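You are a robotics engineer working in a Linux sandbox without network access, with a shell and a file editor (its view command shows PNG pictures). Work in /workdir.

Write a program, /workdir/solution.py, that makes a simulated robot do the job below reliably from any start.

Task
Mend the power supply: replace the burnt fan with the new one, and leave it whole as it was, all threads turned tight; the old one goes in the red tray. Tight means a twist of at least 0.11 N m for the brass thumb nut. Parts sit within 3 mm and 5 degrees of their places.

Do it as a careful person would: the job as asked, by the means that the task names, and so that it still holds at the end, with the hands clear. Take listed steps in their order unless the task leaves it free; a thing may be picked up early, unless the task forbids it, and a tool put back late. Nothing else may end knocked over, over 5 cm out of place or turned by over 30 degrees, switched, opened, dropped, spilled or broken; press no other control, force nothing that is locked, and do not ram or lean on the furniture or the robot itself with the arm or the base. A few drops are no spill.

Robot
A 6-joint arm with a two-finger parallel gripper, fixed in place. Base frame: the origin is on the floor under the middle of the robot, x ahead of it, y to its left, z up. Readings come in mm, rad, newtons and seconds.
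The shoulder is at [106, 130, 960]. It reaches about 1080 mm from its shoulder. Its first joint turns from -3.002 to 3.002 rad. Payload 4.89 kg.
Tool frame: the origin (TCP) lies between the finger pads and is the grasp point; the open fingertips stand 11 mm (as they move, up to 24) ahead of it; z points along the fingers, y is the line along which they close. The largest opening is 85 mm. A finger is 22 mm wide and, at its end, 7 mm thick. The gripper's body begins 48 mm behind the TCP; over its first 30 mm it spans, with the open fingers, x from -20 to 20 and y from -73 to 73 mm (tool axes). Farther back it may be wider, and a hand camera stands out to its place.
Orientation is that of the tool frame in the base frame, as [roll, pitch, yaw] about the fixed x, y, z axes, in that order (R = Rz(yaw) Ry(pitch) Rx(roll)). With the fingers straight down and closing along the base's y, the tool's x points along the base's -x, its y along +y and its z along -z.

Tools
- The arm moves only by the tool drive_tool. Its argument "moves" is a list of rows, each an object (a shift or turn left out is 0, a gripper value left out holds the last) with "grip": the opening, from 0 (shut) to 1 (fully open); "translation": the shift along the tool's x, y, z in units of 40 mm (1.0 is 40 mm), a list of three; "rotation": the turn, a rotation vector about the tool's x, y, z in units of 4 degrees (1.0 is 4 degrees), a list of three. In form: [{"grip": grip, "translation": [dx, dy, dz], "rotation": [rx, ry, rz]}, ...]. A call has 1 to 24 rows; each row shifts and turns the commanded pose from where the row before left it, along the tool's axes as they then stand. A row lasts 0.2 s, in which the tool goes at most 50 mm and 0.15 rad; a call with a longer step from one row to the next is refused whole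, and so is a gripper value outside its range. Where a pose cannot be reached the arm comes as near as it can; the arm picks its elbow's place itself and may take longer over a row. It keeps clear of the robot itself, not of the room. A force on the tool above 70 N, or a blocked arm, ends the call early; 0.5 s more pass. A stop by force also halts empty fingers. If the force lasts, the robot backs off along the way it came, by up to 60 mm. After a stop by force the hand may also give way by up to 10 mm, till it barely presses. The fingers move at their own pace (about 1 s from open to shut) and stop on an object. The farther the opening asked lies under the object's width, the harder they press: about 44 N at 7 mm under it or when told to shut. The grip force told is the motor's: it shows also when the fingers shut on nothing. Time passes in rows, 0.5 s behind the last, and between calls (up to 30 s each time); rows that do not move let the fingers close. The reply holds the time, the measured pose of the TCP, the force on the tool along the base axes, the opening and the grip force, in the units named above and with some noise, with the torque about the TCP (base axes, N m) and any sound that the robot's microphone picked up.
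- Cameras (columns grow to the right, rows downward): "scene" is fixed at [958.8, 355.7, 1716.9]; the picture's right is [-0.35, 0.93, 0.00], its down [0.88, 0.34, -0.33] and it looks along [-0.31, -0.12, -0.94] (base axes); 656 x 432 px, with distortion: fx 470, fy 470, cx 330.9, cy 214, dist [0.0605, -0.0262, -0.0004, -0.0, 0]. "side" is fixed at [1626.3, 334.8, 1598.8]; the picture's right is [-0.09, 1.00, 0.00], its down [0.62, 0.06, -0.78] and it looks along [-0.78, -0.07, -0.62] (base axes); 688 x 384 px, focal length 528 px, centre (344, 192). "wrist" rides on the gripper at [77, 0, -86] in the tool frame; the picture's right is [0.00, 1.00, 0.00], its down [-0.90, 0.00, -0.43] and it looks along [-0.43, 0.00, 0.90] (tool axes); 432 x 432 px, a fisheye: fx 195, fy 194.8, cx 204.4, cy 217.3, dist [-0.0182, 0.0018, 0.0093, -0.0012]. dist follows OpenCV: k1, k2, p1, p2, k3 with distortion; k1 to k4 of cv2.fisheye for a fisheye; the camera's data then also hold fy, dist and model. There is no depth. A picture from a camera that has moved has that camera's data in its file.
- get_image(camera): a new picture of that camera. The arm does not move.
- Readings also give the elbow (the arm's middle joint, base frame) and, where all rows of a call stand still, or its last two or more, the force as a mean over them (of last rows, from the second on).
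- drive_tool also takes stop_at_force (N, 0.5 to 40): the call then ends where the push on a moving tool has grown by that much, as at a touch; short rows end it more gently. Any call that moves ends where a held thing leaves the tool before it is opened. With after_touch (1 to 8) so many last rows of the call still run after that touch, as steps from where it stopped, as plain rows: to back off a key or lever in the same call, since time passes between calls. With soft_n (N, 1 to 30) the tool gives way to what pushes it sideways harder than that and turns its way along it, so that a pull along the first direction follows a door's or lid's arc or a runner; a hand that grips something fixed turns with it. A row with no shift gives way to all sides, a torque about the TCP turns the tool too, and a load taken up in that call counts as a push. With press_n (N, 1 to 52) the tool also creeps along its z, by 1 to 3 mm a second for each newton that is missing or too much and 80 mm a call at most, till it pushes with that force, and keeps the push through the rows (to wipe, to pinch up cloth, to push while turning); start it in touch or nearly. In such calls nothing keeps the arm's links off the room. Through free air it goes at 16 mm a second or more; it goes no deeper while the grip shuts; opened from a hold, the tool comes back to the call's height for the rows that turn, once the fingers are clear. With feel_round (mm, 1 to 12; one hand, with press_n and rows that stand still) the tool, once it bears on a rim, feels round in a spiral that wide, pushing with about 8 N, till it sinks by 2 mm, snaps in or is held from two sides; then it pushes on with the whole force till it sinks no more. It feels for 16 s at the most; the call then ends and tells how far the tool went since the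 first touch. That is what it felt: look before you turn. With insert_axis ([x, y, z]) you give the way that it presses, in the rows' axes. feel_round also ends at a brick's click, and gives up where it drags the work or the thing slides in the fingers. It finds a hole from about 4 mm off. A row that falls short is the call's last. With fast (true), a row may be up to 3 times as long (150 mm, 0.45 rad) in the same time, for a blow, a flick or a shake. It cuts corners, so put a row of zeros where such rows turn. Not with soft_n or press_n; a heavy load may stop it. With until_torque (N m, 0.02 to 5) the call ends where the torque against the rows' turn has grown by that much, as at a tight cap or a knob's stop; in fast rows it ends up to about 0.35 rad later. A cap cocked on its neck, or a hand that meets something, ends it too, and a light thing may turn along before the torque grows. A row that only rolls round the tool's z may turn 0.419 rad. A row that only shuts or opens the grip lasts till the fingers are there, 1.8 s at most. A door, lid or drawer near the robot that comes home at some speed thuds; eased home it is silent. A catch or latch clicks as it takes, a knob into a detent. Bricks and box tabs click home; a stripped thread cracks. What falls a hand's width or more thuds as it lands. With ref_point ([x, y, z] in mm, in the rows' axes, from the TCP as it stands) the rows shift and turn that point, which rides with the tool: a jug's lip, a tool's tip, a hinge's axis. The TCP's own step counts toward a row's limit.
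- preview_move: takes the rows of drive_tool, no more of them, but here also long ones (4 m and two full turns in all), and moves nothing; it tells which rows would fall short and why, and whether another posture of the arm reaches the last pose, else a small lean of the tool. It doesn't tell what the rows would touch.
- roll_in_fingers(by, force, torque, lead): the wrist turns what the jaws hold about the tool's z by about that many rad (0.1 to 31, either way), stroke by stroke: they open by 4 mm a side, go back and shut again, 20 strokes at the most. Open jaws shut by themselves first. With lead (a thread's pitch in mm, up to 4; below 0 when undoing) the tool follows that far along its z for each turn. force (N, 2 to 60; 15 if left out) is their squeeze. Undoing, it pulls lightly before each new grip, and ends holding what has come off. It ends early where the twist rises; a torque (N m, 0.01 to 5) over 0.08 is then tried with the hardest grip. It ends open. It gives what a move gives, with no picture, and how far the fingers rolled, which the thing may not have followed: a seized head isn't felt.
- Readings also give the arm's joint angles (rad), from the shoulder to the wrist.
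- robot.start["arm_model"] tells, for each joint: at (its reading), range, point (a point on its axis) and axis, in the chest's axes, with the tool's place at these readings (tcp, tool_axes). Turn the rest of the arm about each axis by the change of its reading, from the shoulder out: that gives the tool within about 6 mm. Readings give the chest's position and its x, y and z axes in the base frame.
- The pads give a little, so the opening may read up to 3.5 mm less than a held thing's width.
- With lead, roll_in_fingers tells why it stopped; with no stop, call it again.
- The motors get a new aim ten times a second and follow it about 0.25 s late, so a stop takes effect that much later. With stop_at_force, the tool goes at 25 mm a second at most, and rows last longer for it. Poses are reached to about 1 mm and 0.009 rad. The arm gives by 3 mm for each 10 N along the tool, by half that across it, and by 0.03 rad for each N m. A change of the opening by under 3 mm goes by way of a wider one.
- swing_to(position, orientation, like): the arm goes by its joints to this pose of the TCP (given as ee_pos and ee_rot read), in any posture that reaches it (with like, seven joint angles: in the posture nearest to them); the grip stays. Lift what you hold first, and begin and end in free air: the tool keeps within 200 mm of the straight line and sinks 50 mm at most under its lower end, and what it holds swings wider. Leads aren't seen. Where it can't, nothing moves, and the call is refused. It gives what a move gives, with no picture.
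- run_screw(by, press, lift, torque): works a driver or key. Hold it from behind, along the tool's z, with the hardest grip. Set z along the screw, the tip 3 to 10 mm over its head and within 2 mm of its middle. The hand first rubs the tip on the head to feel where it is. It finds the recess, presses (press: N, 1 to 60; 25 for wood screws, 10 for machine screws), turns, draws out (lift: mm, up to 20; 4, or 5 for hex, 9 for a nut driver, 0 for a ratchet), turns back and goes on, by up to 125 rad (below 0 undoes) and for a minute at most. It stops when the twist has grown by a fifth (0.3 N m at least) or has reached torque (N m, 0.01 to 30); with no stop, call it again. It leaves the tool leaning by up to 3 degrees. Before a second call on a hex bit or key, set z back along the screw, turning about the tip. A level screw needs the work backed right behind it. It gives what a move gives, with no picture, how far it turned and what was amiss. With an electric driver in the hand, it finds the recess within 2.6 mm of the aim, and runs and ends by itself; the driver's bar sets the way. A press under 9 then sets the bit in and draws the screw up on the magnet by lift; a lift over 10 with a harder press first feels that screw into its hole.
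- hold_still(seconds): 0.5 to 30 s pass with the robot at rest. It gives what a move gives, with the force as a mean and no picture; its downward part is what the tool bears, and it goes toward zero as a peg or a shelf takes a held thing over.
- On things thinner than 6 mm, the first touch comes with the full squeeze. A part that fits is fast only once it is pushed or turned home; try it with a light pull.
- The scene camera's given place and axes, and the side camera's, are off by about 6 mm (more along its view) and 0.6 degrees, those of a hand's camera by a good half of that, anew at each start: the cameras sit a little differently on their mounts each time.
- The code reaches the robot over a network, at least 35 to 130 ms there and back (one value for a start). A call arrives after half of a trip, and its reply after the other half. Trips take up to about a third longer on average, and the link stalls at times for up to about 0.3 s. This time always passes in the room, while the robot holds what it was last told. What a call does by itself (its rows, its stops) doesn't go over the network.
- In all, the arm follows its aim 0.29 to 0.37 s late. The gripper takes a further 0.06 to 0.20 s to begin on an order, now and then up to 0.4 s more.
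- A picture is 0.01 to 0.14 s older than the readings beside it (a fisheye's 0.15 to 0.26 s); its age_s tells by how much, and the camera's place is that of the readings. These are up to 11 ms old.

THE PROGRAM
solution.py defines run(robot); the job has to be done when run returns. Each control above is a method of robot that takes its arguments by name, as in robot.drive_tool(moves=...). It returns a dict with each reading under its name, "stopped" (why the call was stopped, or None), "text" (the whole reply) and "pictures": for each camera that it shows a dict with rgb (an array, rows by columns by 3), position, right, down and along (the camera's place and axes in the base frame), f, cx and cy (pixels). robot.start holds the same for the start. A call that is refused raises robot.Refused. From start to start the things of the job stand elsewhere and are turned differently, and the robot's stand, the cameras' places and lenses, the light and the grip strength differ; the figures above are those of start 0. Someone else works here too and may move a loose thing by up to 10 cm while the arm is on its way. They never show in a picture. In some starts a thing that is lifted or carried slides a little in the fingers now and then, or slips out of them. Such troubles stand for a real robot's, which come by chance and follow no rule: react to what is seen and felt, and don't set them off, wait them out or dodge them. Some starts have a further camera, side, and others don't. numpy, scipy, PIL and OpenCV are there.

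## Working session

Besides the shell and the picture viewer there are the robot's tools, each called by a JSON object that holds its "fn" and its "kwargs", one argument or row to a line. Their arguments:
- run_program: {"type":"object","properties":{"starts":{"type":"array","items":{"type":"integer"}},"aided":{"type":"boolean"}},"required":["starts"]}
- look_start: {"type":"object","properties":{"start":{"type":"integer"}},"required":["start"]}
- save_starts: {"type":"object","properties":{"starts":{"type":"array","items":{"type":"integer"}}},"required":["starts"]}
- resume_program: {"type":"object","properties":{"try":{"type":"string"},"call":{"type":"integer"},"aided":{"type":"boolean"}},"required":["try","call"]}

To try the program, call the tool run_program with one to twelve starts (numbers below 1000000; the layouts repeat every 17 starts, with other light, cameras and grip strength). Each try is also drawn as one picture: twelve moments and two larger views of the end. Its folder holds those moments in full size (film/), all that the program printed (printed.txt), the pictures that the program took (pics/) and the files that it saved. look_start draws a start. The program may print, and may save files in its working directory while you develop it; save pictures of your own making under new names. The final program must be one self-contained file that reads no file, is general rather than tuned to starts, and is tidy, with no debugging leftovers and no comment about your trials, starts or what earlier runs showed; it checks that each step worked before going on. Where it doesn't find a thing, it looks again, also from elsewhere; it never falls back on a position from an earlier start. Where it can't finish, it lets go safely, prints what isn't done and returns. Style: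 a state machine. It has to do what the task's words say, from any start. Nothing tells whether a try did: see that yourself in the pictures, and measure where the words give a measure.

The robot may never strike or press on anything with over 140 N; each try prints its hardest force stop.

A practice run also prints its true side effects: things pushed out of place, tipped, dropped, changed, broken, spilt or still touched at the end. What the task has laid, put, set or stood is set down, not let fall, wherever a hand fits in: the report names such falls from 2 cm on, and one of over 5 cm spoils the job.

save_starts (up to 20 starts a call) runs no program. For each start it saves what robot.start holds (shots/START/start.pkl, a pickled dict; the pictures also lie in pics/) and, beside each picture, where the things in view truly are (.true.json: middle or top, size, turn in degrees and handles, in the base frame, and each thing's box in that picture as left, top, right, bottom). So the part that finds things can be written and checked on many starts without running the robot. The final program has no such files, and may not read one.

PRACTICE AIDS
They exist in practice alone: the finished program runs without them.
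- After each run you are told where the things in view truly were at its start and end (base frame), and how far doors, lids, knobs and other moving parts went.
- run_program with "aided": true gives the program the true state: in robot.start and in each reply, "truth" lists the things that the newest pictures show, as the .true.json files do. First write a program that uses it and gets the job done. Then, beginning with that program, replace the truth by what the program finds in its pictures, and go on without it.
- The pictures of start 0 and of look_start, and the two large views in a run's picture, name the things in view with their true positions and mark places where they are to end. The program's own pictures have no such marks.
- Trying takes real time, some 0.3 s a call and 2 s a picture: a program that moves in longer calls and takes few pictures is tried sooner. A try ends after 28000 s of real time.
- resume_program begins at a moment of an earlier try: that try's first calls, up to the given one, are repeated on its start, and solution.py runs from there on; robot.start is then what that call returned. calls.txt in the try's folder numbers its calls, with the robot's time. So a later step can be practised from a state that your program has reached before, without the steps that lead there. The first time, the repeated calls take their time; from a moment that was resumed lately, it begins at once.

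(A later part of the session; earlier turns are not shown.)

{"fn": "run_program", "kwargs": {
  "starts": [1,2,3,4,5,6,7,8,9,10,11,12],
  "aided": true
}}

```text
start 1: the program ran to its end; ended at 46 s after 41 calls; force stops 0; side effects: none; picture: runs/007_start1/film.png
truly, at the start (base frame, mm): power supply module middle [717.0, 519.0, 791.0], turned -48.0 degrees; new fan middle [497.0, 603.0, 760.0], turned -44.0 degrees; blue fan guard middle [745.0, 488.0, 822.0], turned -48.0 degrees; brass thumb nut middle [717.0, 490.0, 832.0], turned -48.0 degrees; brass thumb nut middle [773.0, 487.0, 832.0], turned -48.0 degrees; burnt fan middle [745.0, 488.0, 808.0], turned -48.0 degrees; red tray top [855.0, 419.0, 754.0], turned -29.0 degrees
truly, at the end (base frame, mm): power supply module middle [717.0, 519.0, 791.0], turned -48.0 degrees; new fan middle [497.0, 602.0, 760.0], turned -44.0 degrees; blue fan guard middle [745.0, 488.0, 822.0], turned -48.0 degrees; brass thumb nut middle [717.0, 490.0, 832.0], turned -48.0 degrees; brass thumb nut middle [773.0, 487.0, 832.0], turned -48.0 degrees; burnt fan middle [745.0, 488.0, 808.0], turned -48.0 degrees; red tray top [855.0, 419.0, 754.0], turned -29.0 degrees; soldering iron middle [723.0, 787.0, 789.0], turned 45.0 degrees; solder reel middle [752.0, 713.0, 761.0], turned 45.0 degrees; iron stand middle [731.0, 795.0, 779.0], turned -45.0 degrees; iron cord middle [822.0, 650.0, 755.0]; cleaning dish middle [730.0, 897.0, 760.0], turned -45.0 degrees; brass wool tip cleaner middle [826.0, 786.0, 763.0], turned -45.0 degrees; red tray middle [855.0, 419.0, 761.0], turned -29.0 degrees; player top cover middle [606.0, 1002.0, 765.0], turned -50.0 degrees; large cross screwdriver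 middle [529.0, 990.0, 795.0], turned -133.0 degrees
truly, parts that move: station power switch turns from -12 (shut) to 12 (open) degrees: -12 at the start, -12 to -12 on the way, -12 at the end
grip t 25.2 pos [495.9, 603.2, 774.1] F [-0.4, 0.0, -0.3] T [-0.02, 0.02, 0.0] w 50.4 g 47.6 j7 -0.04 stop None
INHAND 25.2 [ 0.1 -0.2 14.1] -44.0 0 50.4 47.6
INHAND 26.6 [-0.4  0.2 14.3] -44.0 0 50.4 47.9
INHAND 28.3 [-0.7  0.1 13.8] -44.0 0 50.4 47.9
INHAND 31.8 [-0.6  0.2 14.2] -48.0 1 50.4 47.8
INHAND 35.3 [ 0.2 -0.3 16.8] -44.0 0 50.4 47.7
INHAND 39.7 [ 0.4  0.1 17. ] -44.0 0 50.4 47.9
touch t 43.6 pos [496.9, 601.1, 777.1] F [0.1, -0.2, -0.1] T [-0.02, 0.05, -0.04] w 50.4 g 47.9 j7 -0.044 stop stopped in row 17: the force on the tool changed by as much 
grip t 44.9 pos [496.9, 601.1, 777.1] F [-0.1, -0.5, -0.2] T [-0.01, 0.02, 0.01] w 67.2 g 0.1 j7 -0.044 stop None
MOVED end 46.1 new fan (array([497., 601., 773.]), np.float64(-0.767944870877505)) [497. 602. 760.] -44.0

start 2: the program ran to its end; ended at 44 s after 41 calls; force stops 0; side effects: none; picture: runs/007_start2/film.png
truly, at the start (base frame, mm): power supply module middle [659.0, 522.0, 791.0], turned -44.0 degrees; new fan middle [566.0, 644.0, 760.0], turned -134.0 degrees; blue fan guard middle [689.0, 493.0, 822.0], turned -44.0 degrees; brass thumb nut middle [661.0, 492.0, 832.0], turned -44.0 degrees; brass thumb nut middle [717.0, 493.0, 832.0], turned -44.0 degrees; burnt fan middle [689.0, 493.0, 808.0], turned -44.0 degrees; red tray top [722.0, 349.0, 754.0], turned -41.0 degrees
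truly, at the end (base frame, mm): power supply module middle [659.0, 522.0, 791.0], turned -44.0 degrees; new fan middle [565.0, 642.0, 760.0], turned -134.0 degrees; blue fan guard middle [689.0, 493.0, 822.0], turned -44.0 degrees; brass thumb nut middle [661.0, 492.0, 832.0], turned -44.0 degrees; brass thumb nut middle [717.0, 493.0, 832.0], turned -44.0 degrees; burnt fan middle [689.0, 493.0, 808.0], turned -44.0 degrees; red tray top [722.0, 349.0, 754.0], turned -41.0 degrees; soldering iron middle [652.0, 787.0, 789.0], turned 45.0 degrees; solder reel middle [681.0, 713.0, 761.0], turned 45.0 degrees; iron stand middle [660.0, 795.0, 779.0], turned -45.0 degrees; iron cord middle [751.0, 650.0, 755.0]; brass wool tip cleaner middle [755.0, 786.0, 763.0], turned -45.0 degrees; cleaning dish middle [659.0, 897.0, 760.0], turned -45.0 degrees; new glass fuse middle [787.0, 855.0, 757.0], turned -45.0 degrees; soldering station cord middle [898.0, 599.0, 765.0]; red tray middle [722.0, 349.0, 761.0], turned -41.0 degrees
truly, parts that move: temperature dial turns from -125 (shut) to 125 (open) degrees: -125 at the start, -125 to -125 on the way, -125 at the end; station power switch turns from -12 (shut) to 12 (open) degrees: -12 at the start, -12 to -12 on the way, -12 at the end
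grip t 25.7 pos [567.1, 644.7, 774.7] F [-0.5, -0.2, 1.8] T [0.0, 0.04, 0.0] w 50.2 g 43.8 j7 -0.066 stop None
INHAND 25.7 [ 2.  -0.4 14.7] -134.0 0 50.2 43.8
INHAND 27.0 [ 1.3  0.3 14.5] -134.0 1 50.2 44.5
INHAND 28.7 [ 1.4  0.2 14.7] -134.0 0 50.2 43.8
INHAND 31.4 [ 1.2  0.3 18.2] -134.0 2 50.2 43.6
INHAND 34.1 [ 1.5 -0.2 18.6] -134.0 2 50.2 43.8
INHAND 38.4 [ 1.7 -0.1 18.7] -134.0 2 50.2 44.0
touch t 41.8 pos [566.3, 642.6, 779.4] F [-0.4, -0.6, 0.1] T [0.0, 0.03, -0.02] w 50.2 g 44.5 j7 -0.058 stop stopped in row 14: the force on the tool changed by as much 
grip t 43.0 pos [566.3, 642.6, 779.5] F [-0.1, 0.4, -0.7] T [0.0, 0.0, -0.01] w 65.4 g 0.0 j7 -0.058 stop None
MOVED end 44.3 new fan (array([565., 641., 771.]), np.float64(-2.3387411976724017)) [565. 642. 760.] -134.0

start 3: the program ran to its end; ended at 43 s after 41 calls; force stops 0; side effects: none; picture: runs/007_start3/film.png
truly, at the start (base frame, mm): power supply module middle [591.0, 567.0, 791.0], turned -31.0 degrees; new fan middle [404.0, 730.0, 760.0], turned 124.0 degrees; blue fan guard middle [628.0, 545.0, 822.0], turned -31.0 degrees; brass thumb nut middle [600.0, 538.0, 832.0], turned -31.0 degrees; brass thumb nut middle [655.0, 552.0, 832.0], turned -31.0 degrees; burnt fan middle [628.0, 545.0, 808.0], turned -31.0 degrees; red tray top [702.0, 398.0, 754.0], turned -30.0 degrees
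truly, at the end (base frame, mm): power supply module middle [591.0, 567.0, 791.0], turned -31.0 degrees; new fan middle [411.0, 727.0, 760.0], turned 125.0 degrees; blue fan guard middle [628.0, 545.0, 822.0], turned -31.0 degrees; brass thumb nut middle [600.0, 538.0, 832.0], turned -31.0 degrees; brass thumb nut middle [655.0, 552.0, 832.0], turned -31.0 degrees; burnt fan middle [628.0, 545.0, 808.0], turned -31.0 degrees; red tray top [702.0, 398.0, 754.0], turned -30.0 degrees; soldering iron middle [652.0, 857.0, 789.0], turned 45.0 degrees; solder reel middle [681.0, 783.0, 761.0], turned 45.0 degrees; iron stand middle [660.0, 865.0, 779.0], turned -45.0 degrees; iron cord middle [751.0, 720.0, 755.0]; cleaning dish middle [659.0, 967.0, 760.0], turned -45.0 degrees; player top cover middle [535.0, 1073.0, 765.0], turned -50.0 degrees; brass wool tip cleaner middle [755.0, 857.0, 763.0], turned -45.0 degrees; large cross screwdriver middle [458.0, 1061.0, 795.0], turned -133.0 degrees; white vape middle [591.0, 1084.0, 791.0], turned -31.0 degrees
truly, parts that move: top grey drawer unit drawer slides from 0 (shut) to 455 (open) mm: 0 at the start, 0 to 0 on the way, 0 at the end; station power switch turns from -12 (shut) to 12 (open) degrees: -12 at the start, -12 to -12 on the way, -12 at the end
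grip t 27.3 pos [404.4, 730.3, 776.0] F [0.4, 0.3, -0.6] T [0.0, 0.02, 0.0] w 50.0 g 40.9 j7 0.367 stop None
INHAND 27.3 [ 0.5  0.1 16. ] 124.0 0 50.0 40.9
INHAND 28.7 [ 0.  -0.1 16. ] 124.0 1 50.0 41.4
INHAND 30.5 [-0.6  0.3 15.8] 124.0 0 50.0 41.0
go t 32.5 pos [478.5, 669.6, 879.4] F [1.4, -0.1, 0.5] T [0.06, 0.07, -0.02] w 0.0 g 33.9 j7 0.108 stop stopped in row 7: the held thing left the tool; the commande
    err [628. 545. 880.] [-149.5  124.6   -0.6] [-0.0013  0.0031 -0.2972]
INHAND 32.5 [ 13.1  79.7 119.6] 125.0 0 0.0 33.9
INHAND 34.2 [ -5.1 -16.4 119.9] 125.0 0 0.0 33.4
go t 38.9 pos [404.8, 730.3, 793.9] F [0.8, 0.4, 0.4] T [-0.02, 0.01, -0.01] w 0.0 g 33.3 j7 0.375 stop stopped in row 9: the force on the tool changed by as much a
INHAND 38.9 [ -3.1 -13.3  33.9] 125.0 0 0.0 33.3
touch t 40.1 pos [404.8, 730.2, 793.9] F [-0.1, 0.7, 1.0] T [-0.03, 0.0, 0.02] w 0.0 g 33.3 j7 0.375 stop stopped in row 3: the force on the tool changed by as much a
grip t 42.0 pos [404.8, 730.1, 794.0] F [-0.2, 0.3, 0.1] T [-0.01, -0.05, 0.02] w 66.3 g 0.0 j7 0.375 stop None
MOVED end 43.2 new fan (array([415., 721., 760.]), np.float64(2.181661564992912)) [411. 727. 760.] 125.0

start 4: the program ran to its end; ended at 49 s after 41 calls; force stops 0; side effects: none; picture: runs/007_start4/film.png
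truly, at the start (base frame, mm): power supply module middle [673.0, 532.0, 791.0], turned -28.0 degrees; new fan middle [496.0, 723.0, 760.0], turned 47.0 degrees; blue fan guard middle [711.0, 512.0, 822.0], turned -28.0 degrees; brass thumb nut middle [683.0, 504.0, 832.0], turned -28.0 degrees; brass thumb nut middle [738.0, 520.0, 832.0], turned -28.0 degrees; burnt fan middle [711.0, 512.0, 808.0], turned -28.0 degrees; red tray top [783.0, 399.0, 754.0], turned -45.0 degrees
truly, at the end (base frame, mm): power supply module middle [673.0, 532.0, 791.0], turned -28.0 degrees; new fan middle [495.0, 722.0, 760.0], turned 47.0 degrees; blue fan guard middle [711.0, 512.0, 822.0], turned -28.0 degrees; brass thumb nut middle [683.0, 504.0, 832.0], turned -28.0 degrees; brass thumb nut middle [738.0, 520.0, 832.0], turned -28.0 degrees; burnt fan middle [711.0, 512.0, 808.0], turned -28.0 degrees; red tray top [783.0, 399.0, 754.0], turned -45.0 degrees; soldering iron middle [688.0, 822.0, 789.0], turned 45.0 degrees; solder reel middle [717.0, 748.0, 761.0], turned 45.0 degrees; iron stand middle [696.0, 830.0, 779.0], turned -45.0 degrees; cleaning dish middle [694.0, 932.0, 760.0], turned -45.0 degrees; iron cord middle [786.0, 685.0, 755.0]; brass wool tip cleaner middle [791.0, 822.0, 763.0], turned -45.0 degrees; player top cover middle [571.0, 1037.0, 765.0], turned -50.0 degrees; large cross screwdriver middle [494.0, 1025.0, 795.0], turned -133.0 degrees; white vape middle [627.0, 1049.0, 791.0], turned -31.0 degrees
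truly, parts that move: station power switch turns from -12 (shut) to 12 (open) degrees: -12 at the start, -12 to -12 on the way, -12 at the end
grip t 27.3 pos [496.0, 723.0, 775.7] F [0.3, 0.4, 1.0] T [0.02, -0.03, 0.04] w 49.9 g 41.6 j7 0.049 stop None
INHAND 27.3 [ 0.  -0.1 15.7] 47.0 0 49.9 41.6
INHAND 28.6 [-0.2 -0.2 15.3] 47.0 1 49.9 41.6
INHAND 30.2 [ 0.   0.4 15.2] 47.0 0 49.9 42.0
INHAND 34.2 [-0.5 -0.1 15.2] 62.0 0 49.9 40.8
INHAND 38.2 [-0.6  0.2 15.9] 47.0 0 49.9 41.4
INHAND 42.5 [-0.2 -0.2 15.3] 47.0 0 49.9 42.0
touch t 46.6 pos [494.6, 721.5, 776.0] F [0.2, -0.4, 0.6] T [0.01, 0.03, 0.04] w 49.9 g 41.6 j7 0.052 stop stopped in row 17: the force on the tool changed by as much 
grip t 47.9 pos [494.6, 721.5, 776.0] F [0.8, 0.5, 0.0] T [0.0, 0.01, 0.01] w 65.6 g 0.2 j7 0.052 stop None
MOVED end 49.2 new fan (array([495., 722., 774.]), np.float64(0.8203047484373349)) [495. 722. 760.] 47.0

start 5: the program ran to its end; ended at 46 s after 41 calls; force stops 0; side effects: none; picture: runs/007_start5/film.png
truly, at the start (base frame, mm): power supply module middle [577.0, 544.0, 791.0], turned -49.0 degrees; new fan middle [524.0, 698.0, 760.0], turned 86.0 degrees; blue fan guard middle [605.0, 512.0, 822.0], turned -49.0 degrees; brass thumb nut middle [576.0, 514.0, 832.0], turned -49.0 degrees; brass thumb nut middle [633.0, 510.0, 832.0], turned -49.0 degrees; burnt fan middle [605.0, 512.0, 808.0], turned -49.0 degrees; red tray top [785.0, 456.0, 754.0], turned -47.0 degrees; red tray middle [785.0, 456.0, 761.0], turned -47.0 degrees
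truly, at the end (base frame, mm): power supply module middle [577.0, 544.0, 791.0], turned -49.0 degrees; new fan middle [524.0, 699.0, 760.0], turned 86.0 degrees; blue fan guard middle [605.0, 512.0, 822.0], turned -49.0 degrees; brass thumb nut middle [576.0, 514.0, 832.0], turned -49.0 degrees; brass thumb nut middle [633.0, 510.0, 832.0], turned -49.0 degrees; burnt fan middle [605.0, 512.0, 808.0], turned -49.0 degrees; red tray top [785.0, 456.0, 754.0], turned -47.0 degrees; soldering iron middle [652.0, 857.0, 789.0], turned 45.0 degrees; solder reel middle [681.0, 783.0, 761.0], turned 45.0 degrees; iron stand middle [660.0, 865.0, 779.0], turned -45.0 degrees; iron cord middle [751.0, 720.0, 755.0]; brass wool tip cleaner middle [755.0, 857.0, 763.0], turned -45.0 degrees; cleaning dish middle [659.0, 967.0, 760.0], turned -45.0 degrees; new switcher chip middle [754.0, 958.0, 756.0], turned -35.0 degrees; new glass fuse middle [787.0, 926.0, 757.0], turned -45.0 degrees; new switcher chip middle [738.0, 975.0, 756.0], turned -45.0 degrees
truly, parts that move: top grey drawer unit drawer slides from 0 (shut) to 455 (open) mm: 0 at the start, 0 to 0 on the way, 0 at the end
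grip t 25.9 pos [524.0, 697.2, 775.6] F [-0.3, 0.7, -0.2] T [-0.02, -0.03, 0.01] w 50.1 g 41.5 j7 -0.674 stop None
INHAND 25.9 [-0.9  0.1 15.6] 86.0 0 50.1 41.5
INHAND 27.2 [-1.1 -0.3 15.6] 86.0 0 50.1 41.8
INHAND 28.9 [-0.8  0.4 15.7] 86.0 1 50.1 41.9
INHAND 31.9 [-0.7 -0.2 15.5] 41.0 0 50.1 41.4
INHAND 34.8 [-0.9  0.  15.4] 86.0 0 50.1 41.8
INHAND 39.1 [-0.5  0.2 15. ] 86.0 0 50.1 41.8
touch t 43.5 pos [524.2, 698.8, 775.3] F [-1.2, -0.8, 0.8] T [-0.06, 0.01, 0.01] w 50.1 g 42.3 j7 -0.679 stop stopped in row 18: the force on the tool changed by as much 
grip t 44.6 pos [524.2, 698.8, 775.3] F [0.8, 0.6, 0.2] T [0.02, 0.02, -0.02] w 65.4 g 0.2 j7 -0.679 stop None
MOVED end 45.9 new fan (array([524., 699., 776.]), np.float64(1.5009831567151235)) [524. 699. 760.] 86.0

start 6: the program ran to its end; ended at 51 s after 41 calls; force stops 0; side effects: none; picture: runs/007_start6/film.png
truly, at the start (base frame, mm): power supply module middle [908.0, -87.0, 791.0], turned -128.0 degrees; new fan middle [939.0, 168.0, 760.0], turned 42.0 degrees; blue fan guard middle [882.0, -120.0, 822.0], turned -128.0 degrees; brass thumb nut middle [878.0, -92.0, 832.0], turned -128.0 degrees; brass thumb nut middle [885.0, -148.0, 832.0], turned -128.0 degrees; burnt fan middle [882.0, -120.0, 808.0], turned -128.0 degrees; red tray top [939.0, -278.0, 754.0], turned -87.0 degrees
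truly, at the end (base frame, mm): power supply module middle [908.0, -87.0, 791.0], turned -128.0 degrees; new fan middle [938.0, 168.0, 760.0], turned 42.0 degrees; blue fan guard middle [882.0, -120.0, 822.0], turned -128.0 degrees; brass thumb nut middle [878.0, -92.0, 832.0], turned -128.0 degrees; brass thumb nut middle [885.0, -148.0, 832.0], turned -128.0 degrees; burnt fan middle [882.0, -120.0, 808.0], turned -128.0 degrees; red tray top [939.0, -278.0, 754.0], turned -87.0 degrees; soldering iron middle [1168.0, 95.0, 789.0], turned 0.0 degrees; solder reel middle [1136.0, 22.0, 761.0], turned 0.0 degrees; iron stand middle [1179.0, 95.0, 779.0], turned -90.0 degrees; cleaning dish middle [1250.0, 168.0, 760.0], turned -90.0 degrees; iron cord middle [1140.0, -72.0, 755.0]; player top cover middle [1237.0, 330.0, 765.0], turned -95.0 degrees; brass wool tip cleaner middle [1240.0, 22.0, 763.0], turned -90.0 degrees; large cross screwdriver middle [1174.0, 376.0, 795.0], turned -178.0 degrees; white vape middle [1285.0, 298.0, 791.0], turned -76.0 degrees
truly, parts that move: top grey drawer unit drawer slides from 0 (shut) to 455 (open) mm: 0 at the start, 0 to 0 on the way, 0 at the end
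grip t 28.2 pos [939.2, 168.7, 777.3] F [-0.7, 0.2, 0.8] T [-0.01, 0.01, 0.01] w 50.0 g 39.2 j7 -0.693 stop None
INHAND 28.2 [ 0.7 -0.4 17.3] 42.0 0 50.0 39.2
INHAND 29.6 [ 0.8 -0.1 17.5] 42.0 0 50.0 39.5
INHAND 31.5 [ 0.1  0.  17.4] 42.0 0 50.0 39.3
INHAND 35.3 [ 0.1 -0.3 17.8] -38.0 0 50.0 39.1
INHAND 39.1 [ 0.4  0.4 17. ] 42.0 0 50.0 39.7
INHAND 43.6 [ 0.4  0.6 16.8] 42.0 0 50.0 39.2
touch t 47.7 pos [937.8, 167.9, 777.2] F [-0.1, 0.6, 0.7] T [-0.01, 0.03, -0.02] w 50.0 g 39.4 j7 -0.695 stop stopped in row 17: the force on the tool changed by as much 
grip t 49.0 pos [937.8, 167.9, 777.2] F [0.1, 0.0, 0.1] T [0.01, 0.0, 0.0] w 65.7 g 0.1 j7 -0.695 stop None
MOVED end 50.4 new fan (array([938., 168., 774.]), np.float64(0.7330382858376184)) [938. 168. 760.] 42.0

start 7: the program ran to its end; ended at 47 s after 41 calls; force stops 0; side effects: none; picture: runs/007_start7/film.png
truly, at the start (base frame, mm): power supply module middle [592.0, 570.0, 791.0], turned -55.0 degrees; new fan middle [527.0, 734.0, 760.0], turned -108.0 degrees; blue fan guard middle [616.0, 536.0, 822.0], turned -55.0 degrees; brass thumb nut middle [588.0, 541.0, 832.0], turned -55.0 degrees; brass thumb nut middle [644.0, 531.0, 832.0], turned -55.0 degrees; burnt fan middle [616.0, 536.0, 808.0], turned -55.0 degrees; red tray top [759.0, 459.0, 754.0], turned -29.0 degrees
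truly, at the end (base frame, mm): power supply module middle [592.0, 570.0, 791.0], turned -55.0 degrees; new fan middle [527.0, 735.0, 760.0], turned -108.0 degrees; blue fan guard middle [616.0, 536.0, 822.0], turned -55.0 degrees; brass thumb nut middle [588.0, 541.0, 832.0], turned -55.0 degrees; brass thumb nut middle [644.0, 531.0, 832.0], turned -55.0 degrees; burnt fan middle [616.0, 536.0, 808.0], turned -55.0 degrees; red tray top [759.0, 459.0, 754.0], turned -29.0 degrees; soldering iron middle [652.0, 858.0, 789.0], turned 45.0 degrees; solder reel middle [681.0, 784.0, 761.0], turned 45.0 degrees; iron stand middle [660.0, 866.0, 779.0], turned -45.0 degrees; iron cord middle [751.0, 721.0, 755.0]; brass wool tip cleaner middle [755.0, 857.0, 763.0], turned -45.0 degrees; cleaning dish middle [659.0, 968.0, 760.0], turned -45.0 degrees; new switcher chip middle [754.0, 958.0, 756.0], turned -35.0 degrees; new switcher chip middle [737.0, 975.0, 756.0], turned -45.0 degrees; player top cover middle [535.0, 1073.0, 765.0], turned -50.0 degrees
truly, parts that move: top grey drawer unit drawer slides from 0 (shut) to 455 (open) mm: 0 at the start, 0 to 0 on the way, 0 at the end; temperature dial turns from -125 (shut) to 125 (open) degrees: -125 at the start, -125 to -125 on the way, -125 at the end; station power switch turns from -12 (shut) to 12 (open) degrees: -12 at the start, -12 to -12 on the way, -12 at the end
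    err [523.6 455.6 980. ] [3.4 2.3 0.7] [-0.0027 -0.0023 -0.0075]
grip t 28.5 pos [526.7, 732.1, 776.5] F [-0.3, -0.6, 0.6] T [-0.04, 0.02, 0.0] w 50.0 g 38.9 j7 -0.401 stop None
INHAND 28.5 [-1.9  0.4 16.5] -108.0 0 50.0 38.9
INHAND 29.9 [-2.  -0.  16.2] -108.0 0 50.0 39.0
INHAND 31.3 [-1.9 -0.3 16.6] -108.0 0 50.0 39.2
INHAND 34.2 [-2.2  0.3 20. ] -145.0 2 50.0 39.5
    err [527. 734. 880.] [3.  2.6 0.5] [ 0.0018 -0.001  -0.005 ]
INHAND 37.0 [-1.3  0.4 19.5] -108.0 2 50.0 38.8
INHAND 41.3 [-1.9 -0.2 19.8] -108.0 2 50.0 39.2
touch t 44.7 pos [526.3, 733.6, 780.5] F [-0.3, -0.6, 1.4] T [-0.04, -0.02, -0.01] w 50.0 g 38.7 j7 -0.41 stop stopped in row 14: the force on the tool changed by as much 
grip t 45.9 pos [526.3, 733.6, 780.5] F [1.1, -0.7, 0.5] T [-0.01, 0.02, -0.01] w 65.6 g 0.1 j7 -0.41 stop None
MOVED end 46.9 new fan (array([527., 736., 771.]), np.float64(-1.8849555921538759)) [527. 735. 760.] -108.0

start 8: the program ran to its end; ended at 53 s after 41 calls; force stops 0; side effects: none; picture: runs/007_start8/film.png
truly, at the start (base frame, mm): power supply module middle [706.0, 430.0, 791.0], turned -54.0 degrees; new fan middle [486.0, 627.0, 760.0], turned 84.0 degrees; blue fan guard middle [731.0, 396.0, 822.0], turned -54.0 degrees; brass thumb nut middle [703.0, 400.0, 832.0], turned -54.0 degrees; brass thumb nut middle [759.0, 392.0, 832.0], turned -54.0 degrees; burnt fan middle [731.0, 396.0, 808.0], turned -54.0 degrees; red tray top [847.0, 335.0, 754.0], turned -42.0 degrees
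truly, at the end (base frame, mm): power supply module middle [706.0, 430.0, 791.0], turned -54.0 degrees; new fan middle [486.0, 627.0, 760.0], turned 84.0 degrees; blue fan guard middle [731.0, 396.0, 822.0], turned -54.0 degrees; brass thumb nut middle [703.0, 400.0, 832.0], turned -54.0 degrees; brass thumb nut middle [759.0, 392.0, 832.0], turned -54.0 degrees; burnt fan middle [731.0, 396.0, 808.0], turned -54.0 degrees; red tray top [847.0, 335.0, 754.0], turned -42.0 degrees; soldering iron middle [758.0, 752.0, 789.0], turned 45.0 degrees; solder reel middle [787.0, 677.0, 761.0], turned 45.0 degrees; iron stand middle [766.0, 760.0, 779.0], turned -45.0 degrees; cleaning dish middle [765.0, 862.0, 760.0], turned -45.0 degrees; player top cover middle [641.0, 967.0, 765.0], turned -50.0 degrees; iron cord middle [857.0, 615.0, 755.0]; large cross screwdriver middle [564.0, 955.0, 795.0], turned -133.0 degrees; brass wool tip cleaner middle [861.0, 751.0, 763.0], turned -45.0 degrees; player front panel middle [565.0, 1022.0, 789.0], turned 40.0 degrees
truly, parts that move: top grey drawer unit drawer slides from 0 (shut) to 455 (open) mm: 0 at the start, 0 to 0 on the way, 0 at the end
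grip t 30.4 pos [486.0, 626.7, 773.7] F [0.3, 1.3, 0.7] T [0.0, 0.02, 0.01] w 50.2 g 43.2 j7 -0.672 stop None
INHAND 30.4 [-0.3  0.  13.7] 84.0 0 50.2 43.2
INHAND 31.8 [-0.2 -0.2 13.7] 84.0 0 50.2 42.6
INHAND 33.6 [-0.7  0.2 13.8] 84.0 0 50.2 43.2
INHAND 37.8 [-0.1 -0.1 17.1] 36.0 0 50.2 42.7
INHAND 42.2 [-0.1  0.2 17.6] 84.0 0 50.2 43.0
INHAND 46.9 [ 0.1 -0.1 17.3] 84.0 1 50.2 42.9
touch t 50.4 pos [486.1, 626.4, 777.3] F [0.3, -0.3, 0.5] T [0.01, 0.02, 0.04] w 50.2 g 43.4 j7 -0.668 stop stopped in row 14: the force on the tool changed by as much 
grip t 51.7 pos [485.0, 626.5, 777.3] F [0.8, 0.5, 0.3] T [0.03, -0.03, 0.02] w 65.9 g 0.0 j7 -0.667 stop None
MOVED end 53.0 new fan (array([486., 626., 771.]), np.float64(1.4660765716752369)) [486. 627. 760.] 84.0

start 9: the program ran to its end; ended at 52 s after 41 calls; force stops 0; side effects: none; picture: runs/007_start9/film.png
truly, at the start (base frame, mm): power supply module middle [543.0, 513.0, 791.0], turned -31.0 degrees; new fan middle [452.0, 759.0, 760.0], turned -32.0 degrees; blue fan guard middle [579.0, 491.0, 822.0], turned -31.0 degrees; brass thumb nut middle [552.0, 484.0, 832.0], turned -31.0 degrees; brass thumb nut middle [607.0, 498.0, 832.0], turned -31.0 degrees; burnt fan middle [579.0, 491.0, 808.0], turned -31.0 degrees; red tray top [723.0, 441.0, 754.0], turned -55.0 degrees
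truly, at the end (base frame, mm): power supply module middle [543.0, 513.0, 791.0], turned -31.0 degrees; new fan middle [455.0, 758.0, 760.0], turned -32.0 degrees; blue fan guard middle [579.0, 491.0, 822.0], turned -31.0 degrees; brass thumb nut middle [552.0, 484.0, 832.0], turned -31.0 degrees; brass thumb nut middle [607.0, 498.0, 832.0], turned -31.0 degrees; burnt fan middle [579.0, 491.0, 808.0], turned -31.0 degrees; red tray top [723.0, 441.0, 754.0], turned -55.0 degrees; soldering iron middle [617.0, 822.0, 789.0], turned 45.0 degrees; iron stand middle [625.0, 830.0, 779.0], turned -45.0 degrees; solder reel middle [646.0, 748.0, 761.0], turned 45.0 degrees; cleaning dish middle [623.0, 932.0, 760.0], turned -45.0 degrees; brass wool tip cleaner middle [720.0, 822.0, 763.0], turned -45.0 degrees; iron cord middle [715.0, 685.0, 755.0]; player top cover middle [500.0, 1038.0, 765.0], turned -50.0 degrees; white vape middle [556.0, 1049.0, 791.0], turned -31.0 degrees; large cross screwdriver middle [423.0, 1026.0, 795.0], turned -133.0 degrees
truly, parts that move: top grey drawer unit drawer slides from 0 (shut) to 455 (open) mm: 0 at the start, 0 to 0 on the way, 0 at the end; station power switch turns from -12 (shut) to 12 (open) degrees: -12 at the start, -12 to -12 on the way, -12 at the end
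grip t 28.5 pos [451.8, 758.9, 776.0] F [-0.1, -0.2, -0.1] T [0.0, 0.02, 0.02] w 50.3 g 39.1 j7 -0.075 stop None
INHAND 28.5 [-0.2 -0.  16. ] -32.0 0 50.3 39.1
INHAND 30.0 [-0.2  0.3 16.3] -32.0 1 50.3 39.6
INHAND 32.0 [-0.6  0.4 16.2] -32.0 0 50.3 39.5
INHAND 35.9 [-0.7 -0.2 15.9] -31.0 0 50.3 39.5
INHAND 39.8 [-0.5 -0.1 16.6] -32.0 1 50.3 39.3
INHAND 44.4 [-0.6  0.1 15.7] -32.0 1 50.3 39.0
touch t 48.6 pos [454.5, 758.0, 776.4] F [0.6, -0.7, 0.7] T [-0.03, -0.03, -0.04] w 50.3 g 39.4 j7 -0.08 stop stopped in row 17: the force on the tool changed by as much 
grip t 50.0 pos [454.5, 758.0, 776.5] F [0.1, 0.3, 1.2] T [-0.01, -0.02, 0.01] w 65.6 g 0.1 j7 -0.08 stop None
MOVED end 51.5 new fan (array([453., 758., 773.]), np.float64(-0.5585053606381855)) [455. 758. 760.] -32.0

start 10: the program ran to its end; ended at 48 s after 41 calls; force stops 0; side effects: none; picture: runs/007_start10/film.png
truly, at the start (base frame, mm): power supply module middle [689.0, 576.0, 791.0], turned -49.0 degrees; new fan middle [535.0, 686.0, 760.0], turned -27.0 degrees; blue fan guard middle [716.0, 544.0, 822.0], turned -49.0 degrees; brass thumb nut middle [688.0, 546.0, 832.0], turned -49.0 degrees; brass thumb nut middle [745.0, 542.0, 832.0], turned -49.0 degrees; burnt fan middle [716.0, 544.0, 808.0], turned -49.0 degrees; red tray top [787.0, 420.0, 754.0], turned -48.0 degrees
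truly, at the end (base frame, mm): power supply module middle [689.0, 576.0, 791.0], turned -49.0 degrees; new fan middle [534.0, 687.0, 760.0], turned -27.0 degrees; blue fan guard middle [716.0, 544.0, 822.0], turned -49.0 degrees; brass thumb nut middle [688.0, 546.0, 832.0], turned -49.0 degrees; brass thumb nut middle [745.0, 542.0, 832.0], turned -49.0 degrees; burnt fan middle [716.0, 544.0, 808.0], turned -49.0 degrees; red tray top [787.0, 420.0, 754.0], turned -48.0 degrees; soldering iron middle [723.0, 858.0, 789.0], turned 45.0 degrees; solder reel middle [752.0, 784.0, 761.0], turned 45.0 degrees; iron stand middle [731.0, 866.0, 779.0], turned -45.0 degrees; iron cord middle [822.0, 721.0, 755.0]; brass wool tip cleaner middle [826.0, 857.0, 763.0], turned -45.0 degrees; cleaning dish middle [729.0, 968.0, 760.0], turned -45.0 degrees; red tray middle [787.0, 420.0, 761.0], turned -48.0 degrees; player top cover middle [606.0, 1073.0, 765.0], turned -50.0 degrees; new switcher chip middle [808.0, 975.0, 756.0], turned -45.0 degrees
truly, parts that move: top grey drawer unit drawer slides from 0 (shut) to 455 (open) mm: 0 at the start, 0 to 0 on the way, 0 at the end; station power switch turns from -12 (shut) to 12 (open) degrees: -12 at the start, -12 to -12 on the way, -12 at the end
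grip t 27.6 pos [535.2, 685.7, 776.1] F [0.0, -0.4, 0.5] T [0.02, -0.01, 0.01] w 49.7 g 48.0 j7 -0.298 stop None
INHAND 27.6 [-0.6 -0.6 16.1] -27.0 0 49.7 48.0
INHAND 29.0 [-1.1 -0.2 16.3] -27.0 0 49.7 48.1
INHAND 30.7 [-0.4 -0.2 16. ] -27.0 0 49.7 48.3
INHAND 33.9 [-0.7  0.  15.8] -49.0 0 49.7 48.2
INHAND 37.0 [-0.1  0.2 15.8] -27.0 0 49.7 49.3
INHAND 41.4 [-0.6  0.4 16. ] -27.0 0 49.7 48.4
touch t 45.6 pos [534.3, 686.9, 776.2] F [-0.9, 0.9, 0.9] T [0.0, 0.07, -0.01] w 49.7 g 48.7 j7 -0.298 stop stopped in row 18: the force on the tool changed by as much 
grip t 46.9 pos [534.3, 686.9, 776.1] F [-0.1, 0.1, -0.2] T [-0.01, 0.0, 0.02] w 67.0 g 0.0 j7 -0.298 stop None
MOVED end 48.2 new fan (array([534., 687., 775.]), np.float64(-0.47123889803846897)) [534. 687. 760.] -27.0

start 11: the program ran to its end; ended at 47 s after 41 calls; force stops 0; side effects: none; picture: runs/007_start11/film.png
truly, at the start (base frame, mm): power supply module middle [568.0, 531.0, 791.0], turned -22.0 degrees; new fan middle [422.0, 669.0, 760.0], turned -20.0 degrees; blue fan guard middle [607.0, 515.0, 822.0], turned -22.0 degrees; brass thumb nut middle [581.0, 504.0, 832.0], turned -22.0 degrees; brass thumb nut middle [633.0, 527.0, 832.0], turned -22.0 degrees; burnt fan middle [607.0, 515.0, 808.0], turned -22.0 degrees; red tray top [694.0, 385.0, 754.0], turned -55.0 degrees; red tray middle [694.0, 385.0, 761.0], turned -55.0 degrees
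truly, at the end (base frame, mm): power supply module middle [568.0, 531.0, 791.0], turned -22.0 degrees; new fan middle [424.0, 669.0, 760.0], turned -20.0 degrees; blue fan guard middle [607.0, 515.0, 822.0], turned -22.0 degrees; brass thumb nut middle [581.0, 504.0, 832.0], turned -22.0 degrees; brass thumb nut middle [633.0, 527.0, 832.0], turned -22.0 degrees; burnt fan middle [607.0, 515.0, 808.0], turned -22.0 degrees; red tray top [694.0, 385.0, 754.0], turned -55.0 degrees; soldering iron middle [617.0, 822.0, 789.0], turned 45.0 degrees; solder reel middle [646.0, 748.0, 761.0], turned 45.0 degrees; iron stand middle [625.0, 830.0, 779.0], turned -45.0 degrees; iron cord middle [716.0, 685.0, 755.0]; cleaning dish middle [624.0, 932.0, 760.0], turned -45.0 degrees; brass wool tip cleaner middle [720.0, 822.0, 763.0], turned -45.0 degrees; player top cover middle [500.0, 1037.0, 765.0], turned -50.0 degrees; new switcher chip middle [702.0, 940.0, 756.0], turned -45.0 degrees; new switcher chip middle [719.0, 923.0, 756.0], turned -35.0 degrees
truly, parts that move: top grey drawer unit drawer slides from 0 (shut) to 455 (open) mm: 0 at the start, 0 to 0 on the way, 0 at the end; station power switch turns from -12 (shut) to 12 (open) degrees: -12 at the start, -12 to -12 on the way, -12 at the end
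grip t 26.6 pos [421.5, 668.4, 776.2] F [-0.6, 0.1, 0.2] T [0.0, 0.0, -0.01] w 49.6 g 45.1 j7 -0.328 stop None
INHAND 26.6 [-0.7 -0.3 16.2] -20.0 0 49.6 45.1
INHAND 28.0 [-0.6 -0.2 16. ] -20.0 1 49.6 45.0
INHAND 29.6 [-0.6 -0.4 16.3] -20.0 0 49.6 44.6
INHAND 33.0 [ 0.3  0.2 16.7] -22.0 0 49.6 44.8
INHAND 36.1 [-0.5 -0.1 16.1] -20.0 0 49.6 44.6
INHAND 40.5 [-0.3  0.3 16.2] -20.0 0 49.6 44.3
touch t 44.5 pos [423.6, 668.4, 776.4] F [0.8, 0.5, -0.1] T [-0.01, 0.03, 0.04] w 49.6 g 44.5 j7 -0.328 stop stopped in row 17: the force on the tool changed by as much 
grip t 45.8 pos [423.6, 668.4, 776.5] F [-0.5, -0.2, -1.0] T [0.0, 0.01, 0.01] w 65.7 g 0.0 j7 -0.328 stop None
MOVED end 47.1 new fan (array([422., 669., 773.]), np.float64(-0.3490658503988659)) [424. 669. 760.] -20.0

start 12: the program ran to its end; ended at 49 s after 41 calls; force stops 0; side effects: none; picture: runs/007_start12/film.png
truly, at the start (base frame, mm): power supply module middle [549.0, 544.0, 791.0], turned -71.0 degrees; new fan middle [429.0, 701.0, 760.0], turned 58.0 degrees; blue fan guard middle [563.0, 504.0, 822.0], turned -71.0 degrees; brass thumb nut middle [538.0, 517.0, 832.0], turned -71.0 degrees; brass thumb nut middle [588.0, 492.0, 832.0], turned -71.0 degrees; burnt fan middle [563.0, 504.0, 808.0], turned -71.0 degrees; red tray top [728.0, 441.0, 754.0], turned -34.0 degrees
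truly, at the end (base frame, mm): power supply module middle [549.0, 544.0, 791.0], turned -71.0 degrees; new fan middle [431.0, 702.0, 760.0], turned 58.0 degrees; blue fan guard middle [563.0, 504.0, 822.0], turned -71.0 degrees; brass thumb nut middle [538.0, 517.0, 832.0], turned -71.0 degrees; brass thumb nut middle [588.0, 492.0, 832.0], turned -71.0 degrees; burnt fan middle [563.0, 504.0, 808.0], turned -71.0 degrees; red tray top [728.0, 441.0, 754.0], turned -34.0 degrees; soldering iron middle [617.0, 822.0, 789.0], turned 45.0 degrees; solder reel middle [646.0, 748.0, 761.0], turned 45.0 degrees; iron stand middle [625.0, 830.0, 779.0], turned -45.0 degrees; iron cord middle [716.0, 685.0, 755.0]; cleaning dish middle [624.0, 932.0, 760.0], turned -45.0 degrees; brass wool tip cleaner middle [720.0, 822.0, 763.0], turned -45.0 degrees; player top cover middle [500.0, 1037.0, 765.0], turned -50.0 degrees; large cross screwdriver middle [423.0, 1025.0, 795.0], turned -133.0 degrees; white vape middle [556.0, 1049.0, 791.0], turned -31.0 degrees
truly, parts that move: top grey drawer unit drawer slides from 0 (shut) to 455 (open) mm: 0 at the start, 0 to 0 on the way, 0 at the end; station power switch turns from -12 (shut) to 12 (open) degrees: -12 at the start, -12 to -12 on the way, -12 at the end
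grip t 27.5 pos [428.6, 700.7, 776.6] F [0.6, 0.7, -0.5] T [0.01, -0.01, 0.0] w 49.9 g 39.6 j7 -0.096 stop None
INHAND 27.5 [-1.3  0.4 16.6] 58.0 0 49.9 39.6
INHAND 28.9 [-0.9 -0.2 17. ] 58.0 0 49.9 39.1
INHAND 30.8 [-1.5 -0.2 16.4] 58.0 0 49.9 39.5
INHAND 34.0 [-0.9 -0.6 16.1] 19.0 0 49.9 39.6
INHAND 37.2 [-1.2  0.  16.3] 58.0 0 49.9 39.2
INHAND 41.6 [-0.7 -0.2 17. ] 58.0 0 49.9 39.6
touch t 45.9 pos [430.3, 701.1, 776.6] F [-0.2, 1.1, 0.3] T [-0.04, 0.02, -0.02] w 49.9 g 39.3 j7 -0.096 stop stopped in row 17: the force on the tool changed by as much 
grip t 47.3 pos [430.3, 701.1, 776.6] F [0.2, 0.1, 0.2] T [-0.01, -0.01, -0.01] w 65.6 g 0.1 j7 -0.096 stop None
MOVED end 48.6 new fan (array([430., 701., 773.]), np.float64(1.0122909661567112)) [431. 702. 760.] 58.0
```

```bash
cd /workdir
python3 - <<'E'
import sys; sys.path.insert(0,'dev')
from cam import *
rows=[]
for s in range(1,13):
    L=pickle.load(open(f'runs/007_start{s}/log.pkl','rb'))
    ims=[L[i][1]['pictures']['wrist']['rgb'][150:300,130:280,::-1] for i in (1,2,3,6,10)]
    rows.append(np.vstack(ims))
cv2.imwrite('v/a.png',np.hstack(rows))
E
```

```text
(no output)
```

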